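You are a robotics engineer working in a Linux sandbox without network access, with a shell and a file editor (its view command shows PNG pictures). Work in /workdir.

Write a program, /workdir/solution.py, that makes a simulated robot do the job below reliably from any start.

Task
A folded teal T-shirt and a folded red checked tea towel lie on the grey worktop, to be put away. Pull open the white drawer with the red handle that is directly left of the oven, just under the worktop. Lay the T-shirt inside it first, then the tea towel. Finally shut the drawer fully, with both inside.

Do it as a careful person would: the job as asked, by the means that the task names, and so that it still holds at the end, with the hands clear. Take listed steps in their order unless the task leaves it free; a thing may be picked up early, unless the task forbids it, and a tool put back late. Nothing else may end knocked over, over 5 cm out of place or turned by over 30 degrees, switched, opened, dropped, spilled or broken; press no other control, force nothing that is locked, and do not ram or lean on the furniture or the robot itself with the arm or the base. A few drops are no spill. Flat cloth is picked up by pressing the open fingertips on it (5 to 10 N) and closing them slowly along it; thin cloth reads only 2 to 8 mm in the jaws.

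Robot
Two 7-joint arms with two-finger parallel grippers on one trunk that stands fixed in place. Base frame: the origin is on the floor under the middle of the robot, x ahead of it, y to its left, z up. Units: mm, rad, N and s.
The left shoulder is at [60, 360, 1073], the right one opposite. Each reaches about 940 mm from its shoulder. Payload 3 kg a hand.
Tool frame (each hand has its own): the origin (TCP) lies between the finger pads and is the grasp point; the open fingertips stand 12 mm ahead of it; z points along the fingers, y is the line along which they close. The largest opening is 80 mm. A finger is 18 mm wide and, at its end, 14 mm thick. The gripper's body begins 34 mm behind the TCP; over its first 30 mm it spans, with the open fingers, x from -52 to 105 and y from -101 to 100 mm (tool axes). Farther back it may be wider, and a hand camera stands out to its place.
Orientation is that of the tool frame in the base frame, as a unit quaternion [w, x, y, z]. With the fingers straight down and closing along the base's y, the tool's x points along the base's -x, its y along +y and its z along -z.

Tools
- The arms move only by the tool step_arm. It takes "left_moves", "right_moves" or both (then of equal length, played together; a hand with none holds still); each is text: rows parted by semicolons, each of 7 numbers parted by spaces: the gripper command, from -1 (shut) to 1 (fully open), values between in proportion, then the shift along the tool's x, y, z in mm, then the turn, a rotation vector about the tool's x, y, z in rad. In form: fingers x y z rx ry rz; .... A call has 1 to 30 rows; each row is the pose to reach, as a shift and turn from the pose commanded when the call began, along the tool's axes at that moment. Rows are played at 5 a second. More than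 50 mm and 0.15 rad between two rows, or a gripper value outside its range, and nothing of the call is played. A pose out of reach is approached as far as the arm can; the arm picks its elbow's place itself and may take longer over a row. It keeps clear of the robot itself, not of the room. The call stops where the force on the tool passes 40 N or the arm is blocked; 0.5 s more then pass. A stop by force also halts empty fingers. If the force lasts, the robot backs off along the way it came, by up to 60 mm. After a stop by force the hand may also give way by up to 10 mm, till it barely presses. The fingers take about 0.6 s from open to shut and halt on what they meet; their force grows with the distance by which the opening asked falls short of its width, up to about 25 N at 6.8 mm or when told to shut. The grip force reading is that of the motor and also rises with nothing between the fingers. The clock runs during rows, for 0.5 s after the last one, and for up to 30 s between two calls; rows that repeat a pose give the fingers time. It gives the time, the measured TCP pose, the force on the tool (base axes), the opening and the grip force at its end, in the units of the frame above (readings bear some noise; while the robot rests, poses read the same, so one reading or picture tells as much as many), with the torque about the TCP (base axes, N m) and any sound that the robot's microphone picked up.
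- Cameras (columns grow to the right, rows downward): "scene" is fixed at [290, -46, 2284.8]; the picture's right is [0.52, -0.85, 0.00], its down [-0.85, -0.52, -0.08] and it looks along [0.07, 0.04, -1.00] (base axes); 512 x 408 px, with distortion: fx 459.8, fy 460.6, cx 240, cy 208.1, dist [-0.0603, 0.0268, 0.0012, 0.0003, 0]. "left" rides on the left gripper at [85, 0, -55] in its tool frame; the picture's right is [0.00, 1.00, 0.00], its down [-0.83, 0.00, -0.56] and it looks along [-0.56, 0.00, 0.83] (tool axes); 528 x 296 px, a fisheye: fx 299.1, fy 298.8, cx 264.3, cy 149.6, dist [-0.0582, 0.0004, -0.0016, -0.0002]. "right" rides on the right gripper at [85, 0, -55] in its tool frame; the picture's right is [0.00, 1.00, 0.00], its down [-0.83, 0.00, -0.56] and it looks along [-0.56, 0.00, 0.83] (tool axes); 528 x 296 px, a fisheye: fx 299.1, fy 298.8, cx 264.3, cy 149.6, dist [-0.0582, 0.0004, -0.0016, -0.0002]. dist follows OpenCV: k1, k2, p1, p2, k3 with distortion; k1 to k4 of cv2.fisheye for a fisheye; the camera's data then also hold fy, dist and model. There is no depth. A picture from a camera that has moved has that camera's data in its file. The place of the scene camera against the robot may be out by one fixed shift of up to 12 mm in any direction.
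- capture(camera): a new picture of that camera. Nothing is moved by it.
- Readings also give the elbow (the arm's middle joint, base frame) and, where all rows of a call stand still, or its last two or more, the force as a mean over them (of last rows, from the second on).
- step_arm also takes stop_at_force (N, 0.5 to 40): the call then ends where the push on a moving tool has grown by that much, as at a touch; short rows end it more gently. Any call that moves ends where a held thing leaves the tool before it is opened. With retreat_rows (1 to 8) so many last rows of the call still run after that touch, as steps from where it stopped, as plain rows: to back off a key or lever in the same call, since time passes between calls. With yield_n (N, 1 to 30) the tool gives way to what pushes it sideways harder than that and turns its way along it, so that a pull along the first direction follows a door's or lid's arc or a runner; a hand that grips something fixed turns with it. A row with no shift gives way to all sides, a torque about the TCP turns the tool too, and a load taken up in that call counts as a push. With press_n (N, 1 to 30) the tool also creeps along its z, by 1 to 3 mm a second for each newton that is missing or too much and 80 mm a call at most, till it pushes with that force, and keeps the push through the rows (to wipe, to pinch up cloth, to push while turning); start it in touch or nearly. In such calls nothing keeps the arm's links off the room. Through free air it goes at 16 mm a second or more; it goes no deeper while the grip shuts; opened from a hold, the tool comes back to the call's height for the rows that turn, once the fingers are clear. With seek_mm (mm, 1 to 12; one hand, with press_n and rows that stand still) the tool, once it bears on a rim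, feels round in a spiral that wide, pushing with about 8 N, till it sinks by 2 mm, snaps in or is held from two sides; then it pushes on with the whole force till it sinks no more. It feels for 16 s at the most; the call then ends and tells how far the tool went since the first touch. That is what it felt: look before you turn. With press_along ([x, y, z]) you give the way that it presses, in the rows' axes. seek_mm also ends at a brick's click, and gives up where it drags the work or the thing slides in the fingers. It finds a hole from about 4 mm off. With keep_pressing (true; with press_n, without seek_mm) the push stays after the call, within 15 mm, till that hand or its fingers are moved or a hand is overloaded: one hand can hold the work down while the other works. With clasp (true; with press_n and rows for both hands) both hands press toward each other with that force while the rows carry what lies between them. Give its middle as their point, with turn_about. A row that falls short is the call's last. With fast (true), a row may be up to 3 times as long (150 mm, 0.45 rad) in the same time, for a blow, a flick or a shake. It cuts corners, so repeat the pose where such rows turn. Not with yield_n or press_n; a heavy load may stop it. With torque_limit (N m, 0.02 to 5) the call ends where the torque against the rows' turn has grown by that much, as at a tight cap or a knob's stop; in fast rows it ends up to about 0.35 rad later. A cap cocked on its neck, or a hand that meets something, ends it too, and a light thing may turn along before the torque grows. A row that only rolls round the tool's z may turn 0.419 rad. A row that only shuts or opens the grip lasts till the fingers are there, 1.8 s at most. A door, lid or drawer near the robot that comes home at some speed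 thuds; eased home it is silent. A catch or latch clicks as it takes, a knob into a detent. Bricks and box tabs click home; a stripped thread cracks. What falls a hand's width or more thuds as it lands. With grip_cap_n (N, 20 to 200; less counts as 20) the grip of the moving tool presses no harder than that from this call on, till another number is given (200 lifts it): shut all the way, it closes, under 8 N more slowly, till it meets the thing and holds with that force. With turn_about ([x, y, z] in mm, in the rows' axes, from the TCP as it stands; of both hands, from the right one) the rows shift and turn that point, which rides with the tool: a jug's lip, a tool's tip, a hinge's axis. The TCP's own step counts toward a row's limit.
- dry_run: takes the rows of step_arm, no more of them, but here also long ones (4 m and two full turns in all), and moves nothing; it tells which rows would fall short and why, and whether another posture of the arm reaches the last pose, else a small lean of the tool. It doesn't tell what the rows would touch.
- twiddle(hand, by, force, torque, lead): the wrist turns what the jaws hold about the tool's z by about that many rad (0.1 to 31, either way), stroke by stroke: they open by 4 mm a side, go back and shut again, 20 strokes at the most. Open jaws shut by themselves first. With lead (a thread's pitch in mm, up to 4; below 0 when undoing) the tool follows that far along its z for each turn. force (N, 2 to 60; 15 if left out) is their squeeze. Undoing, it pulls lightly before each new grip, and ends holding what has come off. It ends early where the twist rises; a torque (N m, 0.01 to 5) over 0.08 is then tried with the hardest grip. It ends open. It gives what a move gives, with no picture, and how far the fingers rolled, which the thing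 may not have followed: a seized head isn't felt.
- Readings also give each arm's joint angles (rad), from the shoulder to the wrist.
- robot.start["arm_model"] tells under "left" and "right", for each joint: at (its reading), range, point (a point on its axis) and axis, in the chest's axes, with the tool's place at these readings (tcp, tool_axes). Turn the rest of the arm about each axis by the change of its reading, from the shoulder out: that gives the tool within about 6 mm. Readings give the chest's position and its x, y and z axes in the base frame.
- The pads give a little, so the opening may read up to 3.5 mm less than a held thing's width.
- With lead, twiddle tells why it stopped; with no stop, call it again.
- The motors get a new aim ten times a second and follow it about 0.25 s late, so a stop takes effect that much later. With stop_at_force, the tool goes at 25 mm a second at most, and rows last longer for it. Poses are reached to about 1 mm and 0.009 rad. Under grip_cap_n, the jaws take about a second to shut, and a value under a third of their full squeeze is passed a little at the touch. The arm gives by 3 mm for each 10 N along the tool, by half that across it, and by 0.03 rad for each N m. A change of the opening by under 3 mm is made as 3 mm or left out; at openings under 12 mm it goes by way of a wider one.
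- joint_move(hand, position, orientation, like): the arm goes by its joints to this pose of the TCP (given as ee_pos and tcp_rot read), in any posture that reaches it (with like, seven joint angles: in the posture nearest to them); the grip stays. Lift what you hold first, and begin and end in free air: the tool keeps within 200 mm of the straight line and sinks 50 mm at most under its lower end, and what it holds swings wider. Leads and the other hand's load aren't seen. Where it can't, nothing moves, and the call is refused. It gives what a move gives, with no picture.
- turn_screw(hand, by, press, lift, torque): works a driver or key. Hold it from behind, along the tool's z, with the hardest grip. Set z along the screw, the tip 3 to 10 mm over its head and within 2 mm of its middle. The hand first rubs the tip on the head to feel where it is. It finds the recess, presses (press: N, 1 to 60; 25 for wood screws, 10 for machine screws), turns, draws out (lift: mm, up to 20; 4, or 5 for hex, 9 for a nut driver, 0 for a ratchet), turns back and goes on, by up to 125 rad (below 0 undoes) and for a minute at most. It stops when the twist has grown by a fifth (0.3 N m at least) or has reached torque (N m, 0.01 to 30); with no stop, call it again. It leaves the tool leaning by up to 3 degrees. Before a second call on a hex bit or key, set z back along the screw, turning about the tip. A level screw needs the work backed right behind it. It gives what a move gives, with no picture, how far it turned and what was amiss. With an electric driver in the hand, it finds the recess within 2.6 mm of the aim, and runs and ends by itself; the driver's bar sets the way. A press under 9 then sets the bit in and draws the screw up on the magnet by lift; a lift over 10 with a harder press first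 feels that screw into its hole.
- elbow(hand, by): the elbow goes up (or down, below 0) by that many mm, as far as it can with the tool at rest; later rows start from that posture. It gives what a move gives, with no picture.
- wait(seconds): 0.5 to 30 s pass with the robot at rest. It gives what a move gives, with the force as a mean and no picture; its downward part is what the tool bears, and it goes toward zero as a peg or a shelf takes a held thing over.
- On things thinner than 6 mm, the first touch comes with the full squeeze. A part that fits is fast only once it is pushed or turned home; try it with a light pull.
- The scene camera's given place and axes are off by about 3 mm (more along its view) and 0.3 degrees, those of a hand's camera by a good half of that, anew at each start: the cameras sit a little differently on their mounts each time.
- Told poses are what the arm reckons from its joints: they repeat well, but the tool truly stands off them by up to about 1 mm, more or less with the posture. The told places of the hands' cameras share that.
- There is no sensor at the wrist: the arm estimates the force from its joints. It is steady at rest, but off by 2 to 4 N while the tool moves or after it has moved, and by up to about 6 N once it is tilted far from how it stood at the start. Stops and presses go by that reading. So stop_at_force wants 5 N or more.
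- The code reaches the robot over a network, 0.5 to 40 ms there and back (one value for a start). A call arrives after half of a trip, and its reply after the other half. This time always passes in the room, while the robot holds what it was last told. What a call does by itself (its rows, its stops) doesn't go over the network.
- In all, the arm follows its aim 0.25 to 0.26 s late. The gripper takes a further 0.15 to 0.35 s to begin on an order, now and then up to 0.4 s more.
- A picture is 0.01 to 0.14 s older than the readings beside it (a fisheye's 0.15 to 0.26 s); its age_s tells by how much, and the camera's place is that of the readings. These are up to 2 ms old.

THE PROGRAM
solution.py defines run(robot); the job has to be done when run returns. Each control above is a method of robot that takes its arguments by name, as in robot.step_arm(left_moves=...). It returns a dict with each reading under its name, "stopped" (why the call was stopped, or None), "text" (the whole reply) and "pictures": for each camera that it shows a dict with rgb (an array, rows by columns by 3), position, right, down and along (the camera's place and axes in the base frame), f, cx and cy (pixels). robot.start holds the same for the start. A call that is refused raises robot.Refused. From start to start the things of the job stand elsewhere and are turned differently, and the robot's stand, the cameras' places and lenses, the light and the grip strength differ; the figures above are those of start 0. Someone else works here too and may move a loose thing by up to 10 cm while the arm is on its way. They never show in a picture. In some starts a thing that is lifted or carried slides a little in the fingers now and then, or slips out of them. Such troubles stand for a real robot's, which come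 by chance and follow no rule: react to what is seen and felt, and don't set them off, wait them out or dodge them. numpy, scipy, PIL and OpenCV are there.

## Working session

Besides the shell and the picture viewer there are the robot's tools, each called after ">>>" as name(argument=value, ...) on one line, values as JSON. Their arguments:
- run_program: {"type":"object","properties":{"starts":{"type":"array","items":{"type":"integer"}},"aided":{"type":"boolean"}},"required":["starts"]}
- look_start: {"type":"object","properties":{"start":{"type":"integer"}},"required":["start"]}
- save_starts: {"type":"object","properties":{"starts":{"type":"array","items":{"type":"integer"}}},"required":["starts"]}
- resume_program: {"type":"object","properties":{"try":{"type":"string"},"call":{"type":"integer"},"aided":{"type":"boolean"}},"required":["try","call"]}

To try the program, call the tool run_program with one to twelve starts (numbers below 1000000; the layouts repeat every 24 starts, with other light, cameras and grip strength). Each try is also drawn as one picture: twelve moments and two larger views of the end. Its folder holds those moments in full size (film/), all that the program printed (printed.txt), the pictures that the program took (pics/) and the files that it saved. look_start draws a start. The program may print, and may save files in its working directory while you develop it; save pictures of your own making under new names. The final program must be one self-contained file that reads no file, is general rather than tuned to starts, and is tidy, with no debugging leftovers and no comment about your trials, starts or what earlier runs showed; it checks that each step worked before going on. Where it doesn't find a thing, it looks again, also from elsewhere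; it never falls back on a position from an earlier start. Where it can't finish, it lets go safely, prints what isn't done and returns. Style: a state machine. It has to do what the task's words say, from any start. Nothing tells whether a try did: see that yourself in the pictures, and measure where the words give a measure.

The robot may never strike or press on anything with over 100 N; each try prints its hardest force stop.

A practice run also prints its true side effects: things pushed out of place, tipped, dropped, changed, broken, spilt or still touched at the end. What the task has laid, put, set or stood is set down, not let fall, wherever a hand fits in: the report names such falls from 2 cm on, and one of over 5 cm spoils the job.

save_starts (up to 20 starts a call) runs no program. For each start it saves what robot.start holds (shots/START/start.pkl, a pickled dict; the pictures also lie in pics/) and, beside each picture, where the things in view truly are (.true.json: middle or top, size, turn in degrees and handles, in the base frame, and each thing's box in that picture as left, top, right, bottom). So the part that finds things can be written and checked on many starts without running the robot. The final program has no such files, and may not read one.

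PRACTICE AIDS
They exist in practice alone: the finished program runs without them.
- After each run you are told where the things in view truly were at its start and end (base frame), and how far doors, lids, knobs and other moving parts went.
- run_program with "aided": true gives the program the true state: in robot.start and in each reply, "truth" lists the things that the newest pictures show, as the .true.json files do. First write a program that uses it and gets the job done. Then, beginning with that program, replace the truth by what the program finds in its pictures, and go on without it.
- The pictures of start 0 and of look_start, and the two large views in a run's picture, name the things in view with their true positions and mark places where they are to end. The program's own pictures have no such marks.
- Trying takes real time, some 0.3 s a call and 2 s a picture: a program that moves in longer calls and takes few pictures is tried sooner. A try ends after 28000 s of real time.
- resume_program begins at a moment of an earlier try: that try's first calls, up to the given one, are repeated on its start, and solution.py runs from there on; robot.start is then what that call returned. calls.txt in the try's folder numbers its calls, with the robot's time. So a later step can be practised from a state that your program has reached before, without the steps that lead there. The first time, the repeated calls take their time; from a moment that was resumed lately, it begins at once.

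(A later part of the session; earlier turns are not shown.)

View /workdir/dev/m0.png

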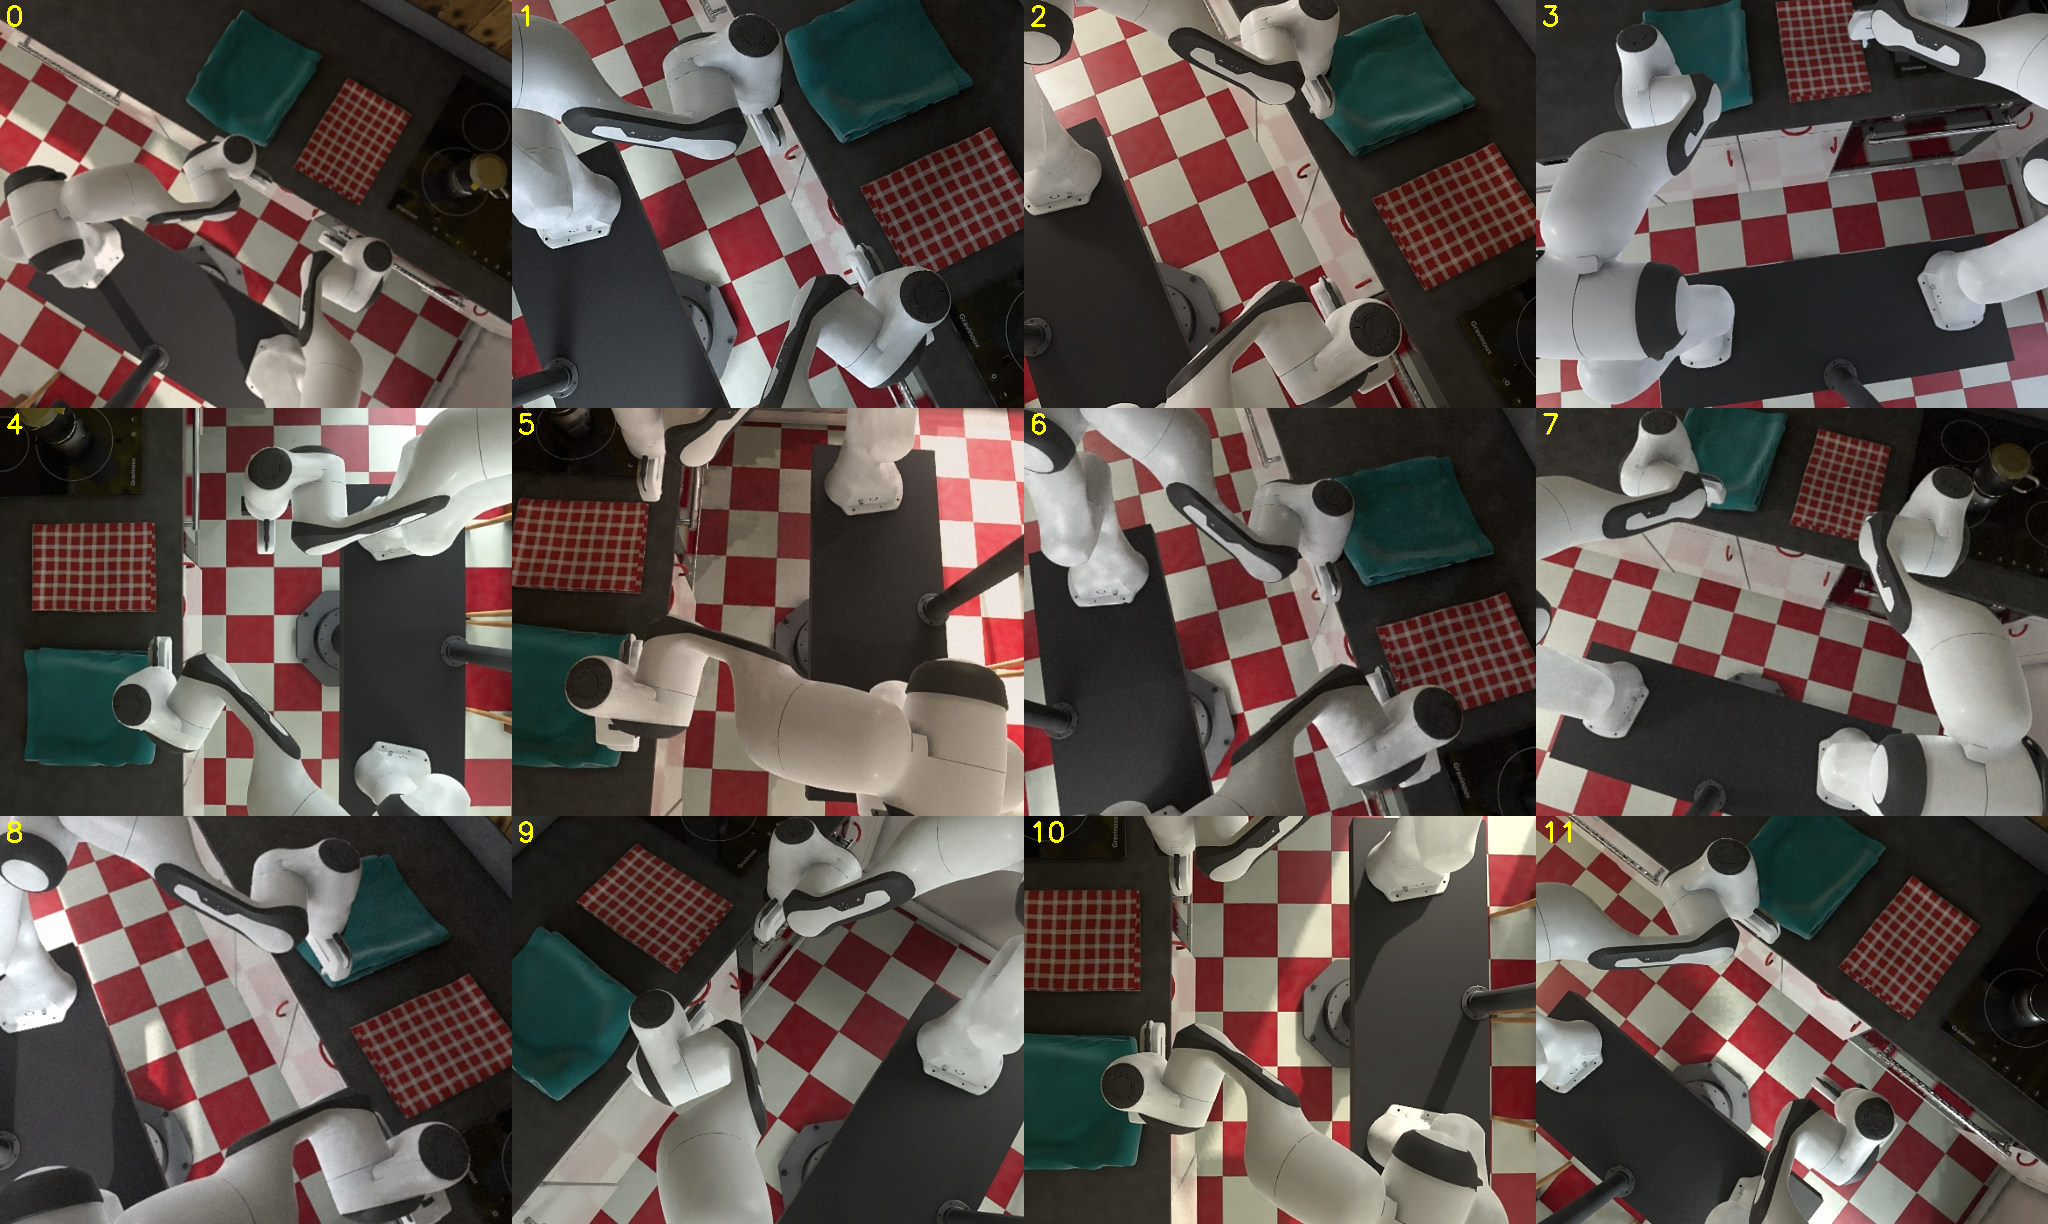

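View /workdir/dev/m1.png

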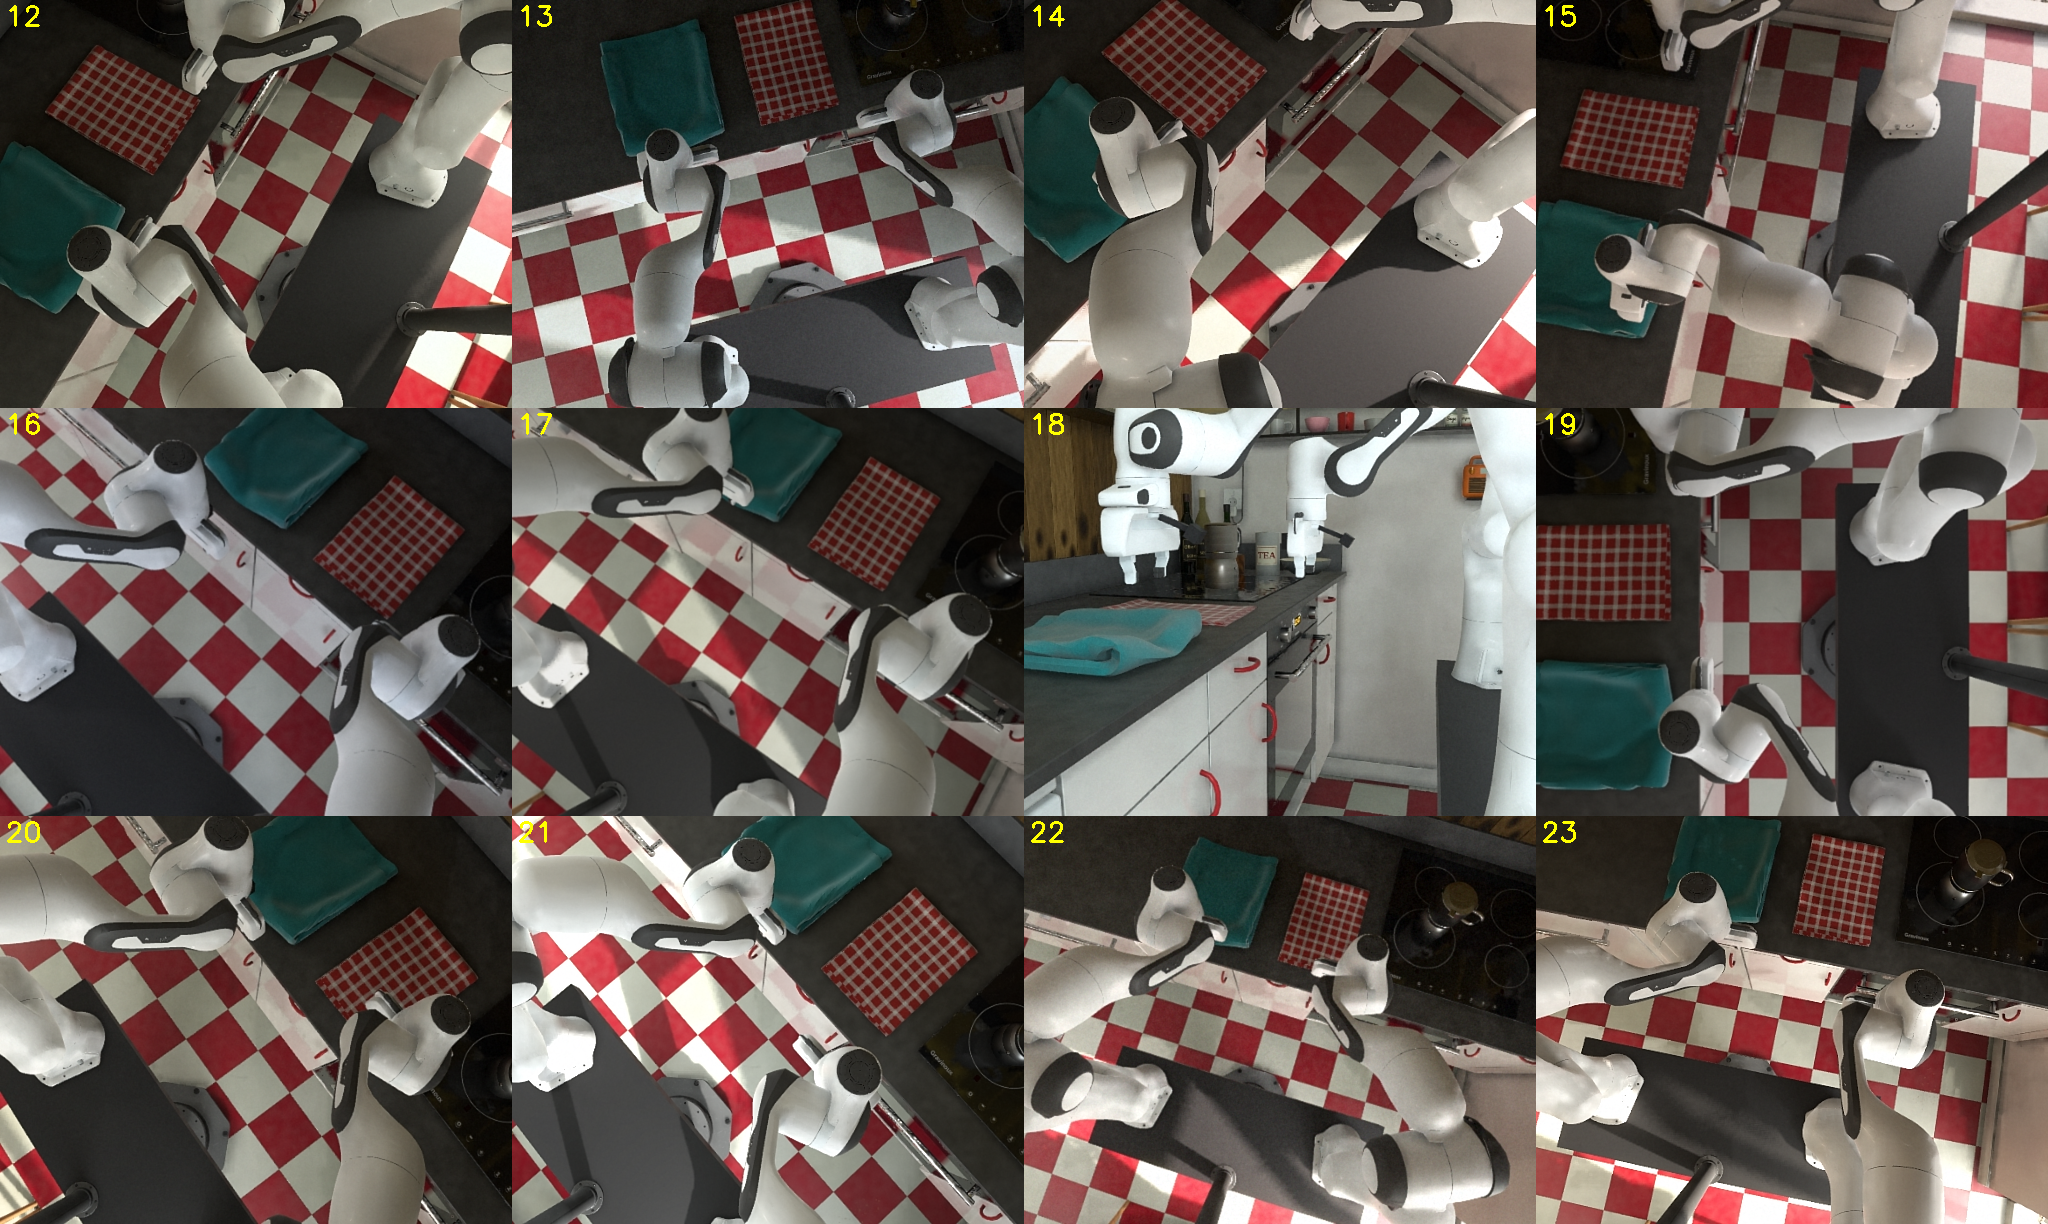

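```bash
cd /workdir; cat > dev/tab.py <<'E'
import pickle,json,numpy as np
for i in range(24):
    s=pickle.load(open(f'shots/{i}/start.pkl','rb'))
    T={}
    for c in ['scene','left','right']:
        for t in json.load(open(f'shots/{i}/pics/000_{c}.true.json'))['things']: T[t['name']]=t
    d=T.get('cooker side drawer',{})
    print(i,'L',s['left_ee_pos'],'R',s['right_ee_pos'],'chest',s['chest position'], 'cam',s['pictures']['scene']['position'], s['pictures']['scene']['rgb'].shape,s['pictures']['left']['rgb'].shape)
    print('   drawer',d.get('centre'),d.get('handles'),d.get('axis'),d.get('shut_open'))
    for n in ['t-shirt','tea towel']:
        t=T[n]; print('   ',n,t['centre'],t['corners'],t['top_z'],t['lies_open'])
    print('   ',[ (n,T[n]['centre']) for n in T if n not in ['t-shirt','tea towel','cooker side drawer'] and 'hob' not in n and 'top' not in n and 'lid' not in n])
E
python3 dev/tab.py
```

```text
0 L [480.2, 68.1, 961.5] R [433.2, -324.2, 975.6] chest [-0.1, 0.0, 1073.1] cam [ 290.   -46.  2284.8] (408, 512, 3) (296, 528, 3)
   drawer [758.0, -80.0, 778.0] [[523.0, -80.0, 809.0]] [-1.0, 0.0, 0.0] [0.0, 405.0]
    t-shirt [738.0, 182.0, 903.0] [[590.0, 41.0, 916.0], [928.0, 36.0, 892.0], [928.0, 326.0, 892.0], [588.0, 320.0, 916.0]] 946.0 0.28
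    tea towel [750.0, -179.0, 893.0] [[588.0, -296.0, 891.0], [915.0, -296.0, 891.0], [914.0, -68.0, 892.0], [583.0, -64.0, 891.0]] 906.0 0.27
    [('oven mode dial', [543.0, -390.0, 807.0]), ('moka pot', [805.0, -515.0, 940.0])]
1 L [469.1, 277.2, 1035.6] R [521.1, -134.5, 992.3] chest [0.0, 0.0, 1073.1] cam [ 312.2  -62.  1907.4] (408, 512, 3) (296, 528, 3)
   drawer [808.0, 70.0, 778.0] [[573.0, 70.0, 809.0]] [-1.0, 0.0, 0.0] [0.0, 405.0]
    t-shirt [788.0, 332.0, 903.0] [[640.0, 191.0, 916.0], [978.0, 186.0, 892.0], [978.0, 476.0, 892.0], [638.0, 470.0, 916.0]] 946.0 0.28
    tea towel [800.0, -29.0, 893.0] [[638.0, -146.0, 891.0], [965.0, -146.0, 891.0], [964.0, 82.0, 892.0], [633.0, 86.0, 891.0]] 906.0 0.27
    [('oven mode dial', [594.0, -240.0, 807.0]), ('moka pot', [855.0, -365.0, 940.0])]
2 L [645.4, 216.0, 956.3] R [460.6, -293.4, 996.2] chest [0.1, 0.1, 1073.0] cam [ 323.2 -253.2 1886.6] (408, 512, 3) (296, 528, 3)
   drawer [858.0, -80.0, 778.0] [[623.0, -80.0, 809.0]] [-1.0, 0.0, 0.0] [0.0, 405.0]
    t-shirt [838.0, 182.0, 903.0] [[690.0, 41.0, 916.0], [1028.0, 36.0, 892.0], [1028.0, 326.0, 892.0], [688.0, 320.0, 916.0]] 946.0 0.28
    tea towel [850.0, -179.0, 893.0] [[688.0, -296.0, 891.0], [1015.0, -296.0, 891.0], [1014.0, -68.0, 892.0], [683.0, -65.0, 891.0]] 906.0 0.27
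    [('oven mode dial', [643.0, -390.0, 807.0]), ('dishwasher start button', [647.0, 562.0, 771.0])]
3 L [522.9, 320.4, 1019.5] R [640.4, -204.9, 1044.3] chest [0.0, -0.0, 1073.1] cam [  71.3  147.4 1854.8] (408, 512, 3) (296, 528, 3)
   drawer [758.0, 20.0, 778.0] [[523.0, 20.0, 809.0]] [-1.0, 0.0, 0.0] [0.0, 405.0]
    t-shirt [738.0, 282.0, 903.0] [[590.0, 142.0, 916.0], [928.0, 137.0, 892.0], [928.0, 426.0, 892.0], [588.0, 420.0, 916.0]] 946.0 0.28
    tea towel [750.0, -78.0, 893.0] [[588.0, -195.0, 891.0], [916.0, -196.0, 891.0], [914.0, 32.0, 892.0], [583.0, 36.0, 891.0]] 906.0 0.27
    [('oven mode dial', [544.0, -290.0, 807.0]), ('moka pot', [805.0, -415.0, 940.0]), ('dishwasher start button', [547.0, 662.0, 771.0])]
4 L [630.4, 43.9, 998.2] R [404.1, -336.9, 1010.3] chest [-0.1, 0.1, 1072.9] cam [ 437.7 -102.7 1933.5] (408, 512, 3) (296, 528, 3)
   drawer [858.0, -130.0, 778.0] [[623.0, -130.0, 809.0]] [-1.0, 0.0, 0.0] [0.0, 405.0]
    t-shirt [838.0, 132.0, 903.0] [[690.0, -8.0, 916.0], [1028.0, -13.0, 892.0], [1028.0, 276.0, 892.0], [688.0, 270.0, 916.0]] 946.0 0.28
    tea towel [850.0, -228.0, 893.0] [[688.0, -345.0, 891.0], [1016.0, -346.0, 891.0], [1014.0, -118.0, 892.0], [683.0, -114.0, 891.0]] 906.0 0.27
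    [('oven mode dial', [644.0, -440.0, 807.0])]
5 L [530.4, 278.1, 1008.9] R [546.0, -229.2, 988.3] chest [-0.1, -0.1, 1072.9] cam [ 310.1  329.3 1889.6] (408, 512, 3) (296, 528, 3)
   drawer [758.0, 20.0, 778.0] [[523.0, 20.0, 809.0]] [-1.0, 0.0, 0.0] [0.0, 405.0]
    t-shirt [738.0, 282.0, 903.0] [[590.0, 141.0, 916.0], [928.0, 136.0, 892.0], [928.0, 426.0, 892.0], [588.0, 420.0, 916.0]] 946.0 0.28
    tea towel [750.0, -79.0, 893.0] [[588.0, -196.0, 891.0], [915.0, -196.0, 891.0], [914.0, 32.0, 892.0], [583.0, 36.0, 891.0]] 906.0 0.27
    [('oven mode dial', [544.0, -290.0, 807.0]), ('moka pot', [805.0, -415.0, 940.0]), ('oven temperature dial', [543.0, -630.0, 807.0])]
6 L [520.7, 131.3, 975.1] R [536.5, -237.8, 1022.4] chest [-0.1, 0.1, 1073.0] cam [ 301.1 -230.9 1893.7] (408, 512, 3) (296, 528, 3)
   drawer [808.0, -30.0, 778.0] [[573.0, -30.0, 809.0]] [-1.0, 0.0, 0.0] [0.0, 405.0]
    t-shirt [788.0, 232.0, 903.0] [[640.0, 91.0, 916.0], [978.0, 86.0, 892.0], [978.0, 376.0, 892.0], [638.0, 370.0, 916.0]] 946.0 0.28
    tea towel [800.0, -129.0, 893.0] [[638.0, -246.0, 891.0], [965.0, -246.0, 891.0], [964.0, -18.0, 892.0], [633.0, -14.0, 891.0]] 906.0 0.27
    [('oven mode dial', [594.0, -340.0, 807.0]), ('moka pot', [855.0, -465.0, 940.0])]
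7 L [594.0, 250.9, 984.4] R [567.1, -295.1, 1048.1] chest [-0.2, -0.1, 1072.9] cam [ 153.7 -112.8 1874.7] (408, 512, 3) (296, 528, 3)
   drawer [808.0, -30.0, 778.0] [[573.0, -30.0, 809.0]] [-1.0, 0.0, 0.0] [0.0, 405.0]
    t-shirt [788.0, 232.0, 903.0] [[640.0, 92.0, 916.0], [978.0, 87.0, 892.0], [978.0, 376.0, 892.0], [638.0, 370.0, 916.0]] 946.0 0.28
    tea towel [800.0, -128.0, 893.0] [[638.0, -245.0, 891.0], [966.0, -246.0, 891.0], [964.0, -18.0, 892.0], [633.0, -14.0, 891.0]] 906.0 0.27
    [('oven mode dial', [594.0, -340.0, 807.0]), ('moka pot', [855.0, -514.0, 940.0]), ('dishwasher start button', [597.0, 612.0, 771.0])]
8 L [649.9, 34.0, 1024.0] R [545.1, -413.7, 1004.8] chest [0.1, 0.0, 1072.9] cam [ 277.3 -387.1 1876. ] (408, 512, 3) (296, 528, 3)
   drawer [858.0, -130.0, 778.0] [[623.0, -130.0, 809.0]] [-1.0, 0.0, 0.0] [0.0, 405.0]
    t-shirt [838.0, 132.0, 903.0] [[690.0, -9.0, 916.0], [1028.0, -14.0, 892.0], [1028.0, 276.0, 892.0], [688.0, 270.0, 916.0]] 946.0 0.28
    tea towel [850.0, -229.0, 893.0] [[688.0, -346.0, 891.0], [1015.0, -346.0, 891.0], [1014.0, -118.0, 892.0], [683.0, -115.0, 891.0]] 906.0 0.27
    [('oven mode dial', [643.0, -440.0, 807.0]), ('moka pot', [905.0, -565.0, 940.0]), ('oven temperature dial', [643.0, -780.0, 807.0])]
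9 L [529.5, 96.7, 940.3] R [547.6, -311.6, 943.1] chest [-0.1, -0.1, 1073.2] cam [ 262.   212.3 1857.7] (408, 512, 3) (296, 528, 3)
   drawer [858.0, -80.0, 778.0] [[623.0, -80.0, 809.0]] [-1.0, 0.0, 0.0] [0.0, 405.0]
    t-shirt [838.0, 182.0, 903.0] [[690.0, 41.0, 916.0], [1028.0, 36.0, 892.0], [1028.0, 326.0, 892.0], [688.0, 320.0, 916.0]] 946.0 0.28
    tea towel [850.0, -179.0, 893.0] [[688.0, -296.0, 891.0], [1015.0, -296.0, 891.0], [1014.0, -68.0, 892.0], [683.0, -65.0, 891.0]] 906.0 0.27
    [('oven mode dial', [643.0, -390.0, 807.0])]
10 L [622.3, 159.7, 957.0] R [572.5, -303.8, 943.8] chest [-0.1, -0.1, 1073.1] cam [ 422.7   73.5 1934.6] (408, 512, 3) (296, 528, 3)
   drawer [858.0, -30.0, 778.0] [[623.0, -30.0, 809.0]] [-1.0, 0.0, 0.0] [0.0, 405.0]
    t-shirt [838.0, 232.0, 903.0] [[690.0, 92.0, 916.0], [1028.0, 87.0, 892.0], [1028.0, 376.0, 892.0], [688.0, 370.0, 916.0]] 946.0 0.28
    tea towel [850.0, -128.0, 893.0] [[688.0, -245.0, 891.0], [1016.0, -246.0, 891.0], [1014.0, -18.0, 892.0], [683.0, -14.0, 891.0]] 906.0 0.27
    [('oven mode dial', [644.0, -340.0, 807.0]), ('moka pot', [905.0, -465.0, 940.0]), ('oven temperature dial', [644.0, -680.0, 807.0])]
11 L [597.0, 123.9, 1024.2] R [411.4, -333.9, 964.4] chest [-0.1, -0.0, 1073.1] cam [ 375.6 -164.6 1920.6] (408, 512, 3) (296, 528, 3)
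   drawer [858.0, -130.0, 778.0] [[623.0, -130.0, 809.0]] [-1.0, 0.0, 0.0] [0.0, 405.0]
    t-shirt [838.0, 132.0, 903.0] [[690.0, -8.0, 916.0], [1028.0, -13.0, 892.0], [1028.0, 276.0, 892.0], [688.0, 270.0, 916.0]] 946.0 0.28
    tea towel [850.0, -228.0, 893.0] [[688.0, -345.0, 891.0], [1016.0, -346.0, 891.0], [1014.0, -118.0, 892.0], [683.0, -114.0, 891.0]] 906.0 0.27
    [('oven mode dial', [644.0, -440.0, 807.0])]
12 L [475.1, 247.8, 984.2] R [557.0, -226.7, 1026.5] chest [-0.0, -0.1, 1072.9] cam [ 241.5  227.4 1901.2] (408, 512, 3) (296, 528, 3)
   drawer [758.0, 20.0, 778.0] [[523.0, 20.0, 809.0]] [-1.0, 0.0, 0.0] [0.0, 405.0]
    t-shirt [738.0, 282.0, 903.0] [[590.0, 141.0, 916.0], [928.0, 136.0, 892.0], [928.0, 426.0, 892.0], [588.0, 420.0, 916.0]] 946.0 0.28
    tea towel [750.0, -79.0, 893.0] [[588.0, -196.0, 891.0], [915.0, -196.0, 891.0], [914.0, 32.0, 892.0], [583.0, 36.0, 891.0]] 906.0 0.27
    [('oven mode dial', [544.0, -290.0, 807.0]), ('moka pot', [805.0, -415.0, 940.0])]
13 L [607.4, 271.0, 991.4] R [601.1, -298.1, 980.0] chest [0.1, -0.1, 1072.8] cam [ 369.1  137.5 2283.9] (408, 512, 3) (296, 528, 3)
   drawer [858.0, 20.0, 778.0] [[623.0, 20.0, 809.0]] [-1.0, 0.0, 0.0] [0.0, 405.0]
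    t-shirt [838.0, 282.0, 903.0] [[690.0, 141.0, 916.0], [1028.0, 136.0, 892.0], [1028.0, 426.0, 892.0], [688.0, 420.0, 916.0]] 946.0 0.28
    tea towel [850.0, -79.0, 893.0] [[688.0, -196.0, 891.0], [1015.0, -196.0, 891.0], [1014.0, 32.0, 892.0], [683.0, 35.0, 891.0]] 906.0 0.27
    [('oven mode dial', [644.0, -290.0, 807.0]), ('moka pot', [905.0, -415.0, 940.0]), ('oven temperature dial', [643.0, -630.0, 807.0])]
14 L [568.9, 77.5, 958.2] R [529.7, -411.7, 1019.0] chest [-0.1, 0.0, 1072.9] cam [ 180.7  164.4 1876.2] (408, 512, 3) (296, 528, 3)
   drawer [758.0, -80.0, 778.0] [[523.0, -80.0, 809.0]] [-1.0, 0.0, 0.0] [0.0, 405.0]
    t-shirt [738.0, 182.0, 903.0] [[590.0, 42.0, 916.0], [928.0, 37.0, 892.0], [928.0, 326.0, 892.0], [588.0, 320.0, 916.0]] 946.0 0.28
    tea towel [750.0, -178.0, 893.0] [[588.0, -295.0, 891.0], [916.0, -296.0, 891.0], [914.0, -68.0, 892.0], [583.0, -64.0, 891.0]] 906.0 0.27
    [('oven mode dial', [544.0, -390.0, 807.0]), ('moka pot', [805.0, -515.0, 940.0]), ('oven temperature dial', [544.0, -730.0, 807.0])]
15 L [584.9, 291.2, 998.9] R [628.7, -287.7, 1047.9] chest [-0.1, -0.1, 1073.2] cam [ 268.7  423.5 2223. ] (408, 512, 3) (296, 528, 3)
   drawer [758.0, 20.0, 778.0] [[523.0, 20.0, 809.0]] [-1.0, 0.0, 0.0] [0.0, 405.0]
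    t-shirt [738.0, 282.0, 903.0] [[590.0, 142.0, 916.0], [928.0, 137.0, 892.0], [928.0, 426.0, 892.0], [588.0, 420.0, 916.0]] 946.0 0.28
    tea towel [750.0, -78.0, 893.0] [[588.0, -195.0, 891.0], [916.0, -196.0, 891.0], [914.0, 32.0, 892.0], [583.0, 36.0, 891.0]] 906.0 0.27
    [('moka pot', [717.0, -415.0, 940.0])]
16 L [491.7, 198.2, 1008.5] R [588.3, -321.9, 961.6] chest [-0.1, 0.1, 1073.0] cam [ 247.  -186.4 1890.1] (408, 512, 3) (296, 528, 3)
   drawer [858.0, -30.0, 778.0] [[623.0, -30.0, 809.0]] [-1.0, 0.0, 0.0] [0.0, 405.0]
    t-shirt [838.0, 232.0, 903.0] [[690.0, 91.0, 916.0], [1028.0, 86.0, 892.0], [1028.0, 376.0, 892.0], [688.0, 370.0, 916.0]] 946.0 0.28
    tea towel [850.0, -129.0, 893.0] [[688.0, -246.0, 891.0], [1015.0, -246.0, 891.0], [1014.0, -18.0, 892.0], [683.0, -15.0, 891.0]] 906.0 0.27
    [('oven mode dial', [644.0, -340.0, 807.0]), ('moka pot', [905.0, -465.0, 940.0]), ('oven temperature dial', [643.0, -680.0, 807.0])]
17 L [635.3, 187.2, 1005.4] R [549.8, -380.9, 1027.4] chest [0.1, -0.2, 1073.0] cam [ 252.8 -190.3 1897.5] (408, 512, 3) (296, 528, 3)
   drawer [858.0, -80.0, 778.0] [[623.0, -80.0, 809.0]] [-1.0, 0.0, 0.0] [0.0, 405.0]
    t-shirt [838.0, 182.0, 903.0] [[690.0, 41.0, 916.0], [1028.0, 36.0, 892.0], [1028.0, 326.0, 892.0], [688.0, 320.0, 916.0]] 946.0 0.28
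    tea towel [850.0, -179.0, 893.0] [[688.0, -296.0, 891.0], [1015.0, -296.0, 891.0], [1014.0, -68.0, 892.0], [683.0, -65.0, 891.0]] 906.0 0.27
    [('oven mode dial', [643.0, -390.0, 807.0]), ('moka pot', [905.0, -515.0, 940.0]), ('oven temperature dial', [643.0, -730.0, 807.0]), ('dishwasher start button', [647.0, 562.0, 771.0])]
18 L [653.0, 122.8, 1015.6] R [462.1, -254.8, 990.9] chest [0.1, -0.1, 1073.0] cam [ 187.8  937.7 1109.1] (408, 512, 3) (296, 528, 3)
   drawer [758.0, -80.0, 778.0] [[523.0, -80.0, 809.0]] [-1.0, 0.0, 0.0] [0.0, 405.0]
    t-shirt [738.0, 182.0, 903.0] [[590.0, 41.0, 916.0], [928.0, 36.0, 892.0], [928.0, 326.0, 892.0], [588.0, 320.0, 916.0]] 946.0 0.28
    tea towel [750.0, -179.0, 893.0] [[588.0, -296.0, 891.0], [915.0, -296.0, 891.0], [914.0, -68.0, 892.0], [583.0, -64.0, 891.0]] 906.0 0.27
    [('oven mode dial', [543.0, -390.0, 807.0])]
19 L [481.5, 63.5, 959.3] R [515.7, -463.5, 1033.5] chest [0.2, 0.1, 1073.0] cam [ 323.9 -114.1 1944.7] (408, 512, 3) (296, 528, 3)
   drawer [758.0, -130.0, 778.0] [[523.0, -130.0, 809.0]] [-1.0, 0.0, 0.0] [0.0, 405.0]
    t-shirt [738.0, 132.0, 903.0] [[590.0, -8.0, 916.0], [928.0, -13.0, 892.0], [928.0, 276.0, 892.0], [588.0, 270.0, 916.0]] 946.0 0.28
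    tea towel [750.0, -228.0, 893.0] [[588.0, -345.0, 891.0], [916.0, -346.0, 891.0], [914.0, -118.0, 892.0], [583.0, -114.0, 891.0]] 906.0 0.27
    [('oven mode dial', [544.0, -440.0, 807.0]), ('moka pot', [805.0, -565.0, 940.0]), ('oven temperature dial', [544.0, -780.0, 807.0])]
20 L [541.8, 305.3, 1030.1] R [677.1, -129.3, 944.6] chest [0.2, -0.1, 1073.0] cam [ 313.9  -31.8 1911.2] (408, 512, 3) (296, 528, 3)
   drawer [808.0, 70.0, 778.0] [[573.0, 70.0, 809.0]] [-1.0, 0.0, 0.0] [0.0, 405.0]
    t-shirt [788.0, 332.0, 903.0] [[640.0, 191.0, 916.0], [978.0, 186.0, 892.0], [978.0, 476.0, 892.0], [638.0, 470.0, 916.0]] 946.0 0.28
    tea towel [800.0, -29.0, 893.0] [[638.0, -146.0, 891.0], [965.0, -146.0, 891.0], [964.0, 82.0, 892.0], [633.0, 86.0, 891.0]] 906.0 0.27
    [('oven mode dial', [594.0, -240.0, 807.0]), ('moka pot', [855.0, -365.0, 940.0])]
21 L [628.2, 233.5, 942.2] R [498.0, -160.4, 990.1] chest [-0.0, 0.1, 1073.0] cam [ 362.9  -62.  1912. ] (408, 512, 3) (296, 528, 3)
   drawer [858.0, 20.0, 778.0] [[623.0, 20.0, 809.0]] [-1.0, 0.0, 0.0] [0.0, 405.0]
    t-shirt [838.0, 282.0, 903.0] [[690.0, 141.0, 916.0], [1028.0, 136.0, 892.0], [1028.0, 426.0, 892.0], [688.0, 420.0, 916.0]] 946.0 0.28
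    tea towel [850.0, -79.0, 893.0] [[688.0, -196.0, 891.0], [1015.0, -196.0, 891.0], [1014.0, 32.0, 892.0], [683.0, 35.0, 891.0]] 906.0 0.27
    [('oven mode dial', [644.0, -290.0, 807.0])]
22 L [553.4, 285.6, 1005.8] R [550.9, -173.9, 960.8] chest [-0.0, -0.1, 1072.9] cam [ 226.2  -29.3 1908.1] (408, 512, 3) (296, 528, 3)
   drawer [758.0, 20.0, 778.0] [[523.0, 20.0, 809.0]] [-1.0, 0.0, 0.0] [0.0, 405.0]
    t-shirt [738.0, 282.0, 903.0] [[590.0, 142.0, 916.0], [928.0, 137.0, 892.0], [928.0, 426.0, 892.0], [588.0, 420.0, 916.0]] 946.0 0.28
    tea towel [750.0, -78.0, 893.0] [[588.0, -195.0, 891.0], [916.0, -196.0, 891.0], [914.0, 32.0, 892.0], [583.0, 36.0, 891.0]] 906.0 0.27
    [('oven mode dial', [544.0, -290.0, 807.0]), ('moka pot', [846.0, -415.0, 940.0])]
23 L [480.4, 64.9, 995.1] R [363.7, -370.4, 1022.3] chest [-0.0, -0.1, 1073.0] cam [ 165.3 -142.  1896.7] (408, 512, 3) (296, 528, 3)
   drawer [758.0, -130.0, 778.0] [[523.0, -130.0, 809.0]] [-1.0, 0.0, 0.0] [0.0, 405.0]
    t-shirt [738.0, 132.0, 903.0] [[590.0, -8.0, 916.0], [928.0, -13.0, 892.0], [928.0, 276.0, 892.0], [588.0, 270.0, 916.0]] 946.0 0.28
    tea towel [750.0, -228.0, 893.0] [[588.0, -345.0, 891.0], [916.0, -346.0, 891.0], [914.0, -118.0, 892.0], [583.0, -114.0, 891.0]] 906.0 0.27
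    [('oven mode dial', [544.0, -440.0, 807.0])]
```

```bash
cd /workdir; cat > dev/mont2.py <<'E'
import pickle,numpy as np,cv2
s=pickle.load(open(f'shots/18/start.pkl','rb'))
cv2.imwrite('dev/s18.png',cv2.resize(s['pictures']['scene']['rgb'][:,:,::-1],None,fx=3,fy=3,interpolation=cv2.INTER_CUBIC))
ims=[]
for i in range(12):
  s=pickle.load(open(f'shots/{i}/start.pkl','rb'))
  for c in ['left','right']:
    im=np.ascontiguousarray(s['pictures'][c]['rgb'][::-1,::-1,::-1])
    cv2.putText(im,str(i)+c,(5,25),0,0.7,(0,255,255),2)
    ims.append(im)
cv2.imwrite(f'dev/h0.png',np.vstack([np.hstack(ims[r*4:r*4+4]) for r in range(6)]))
E
python3 dev/mont2.py
```

```text
(no output)
```

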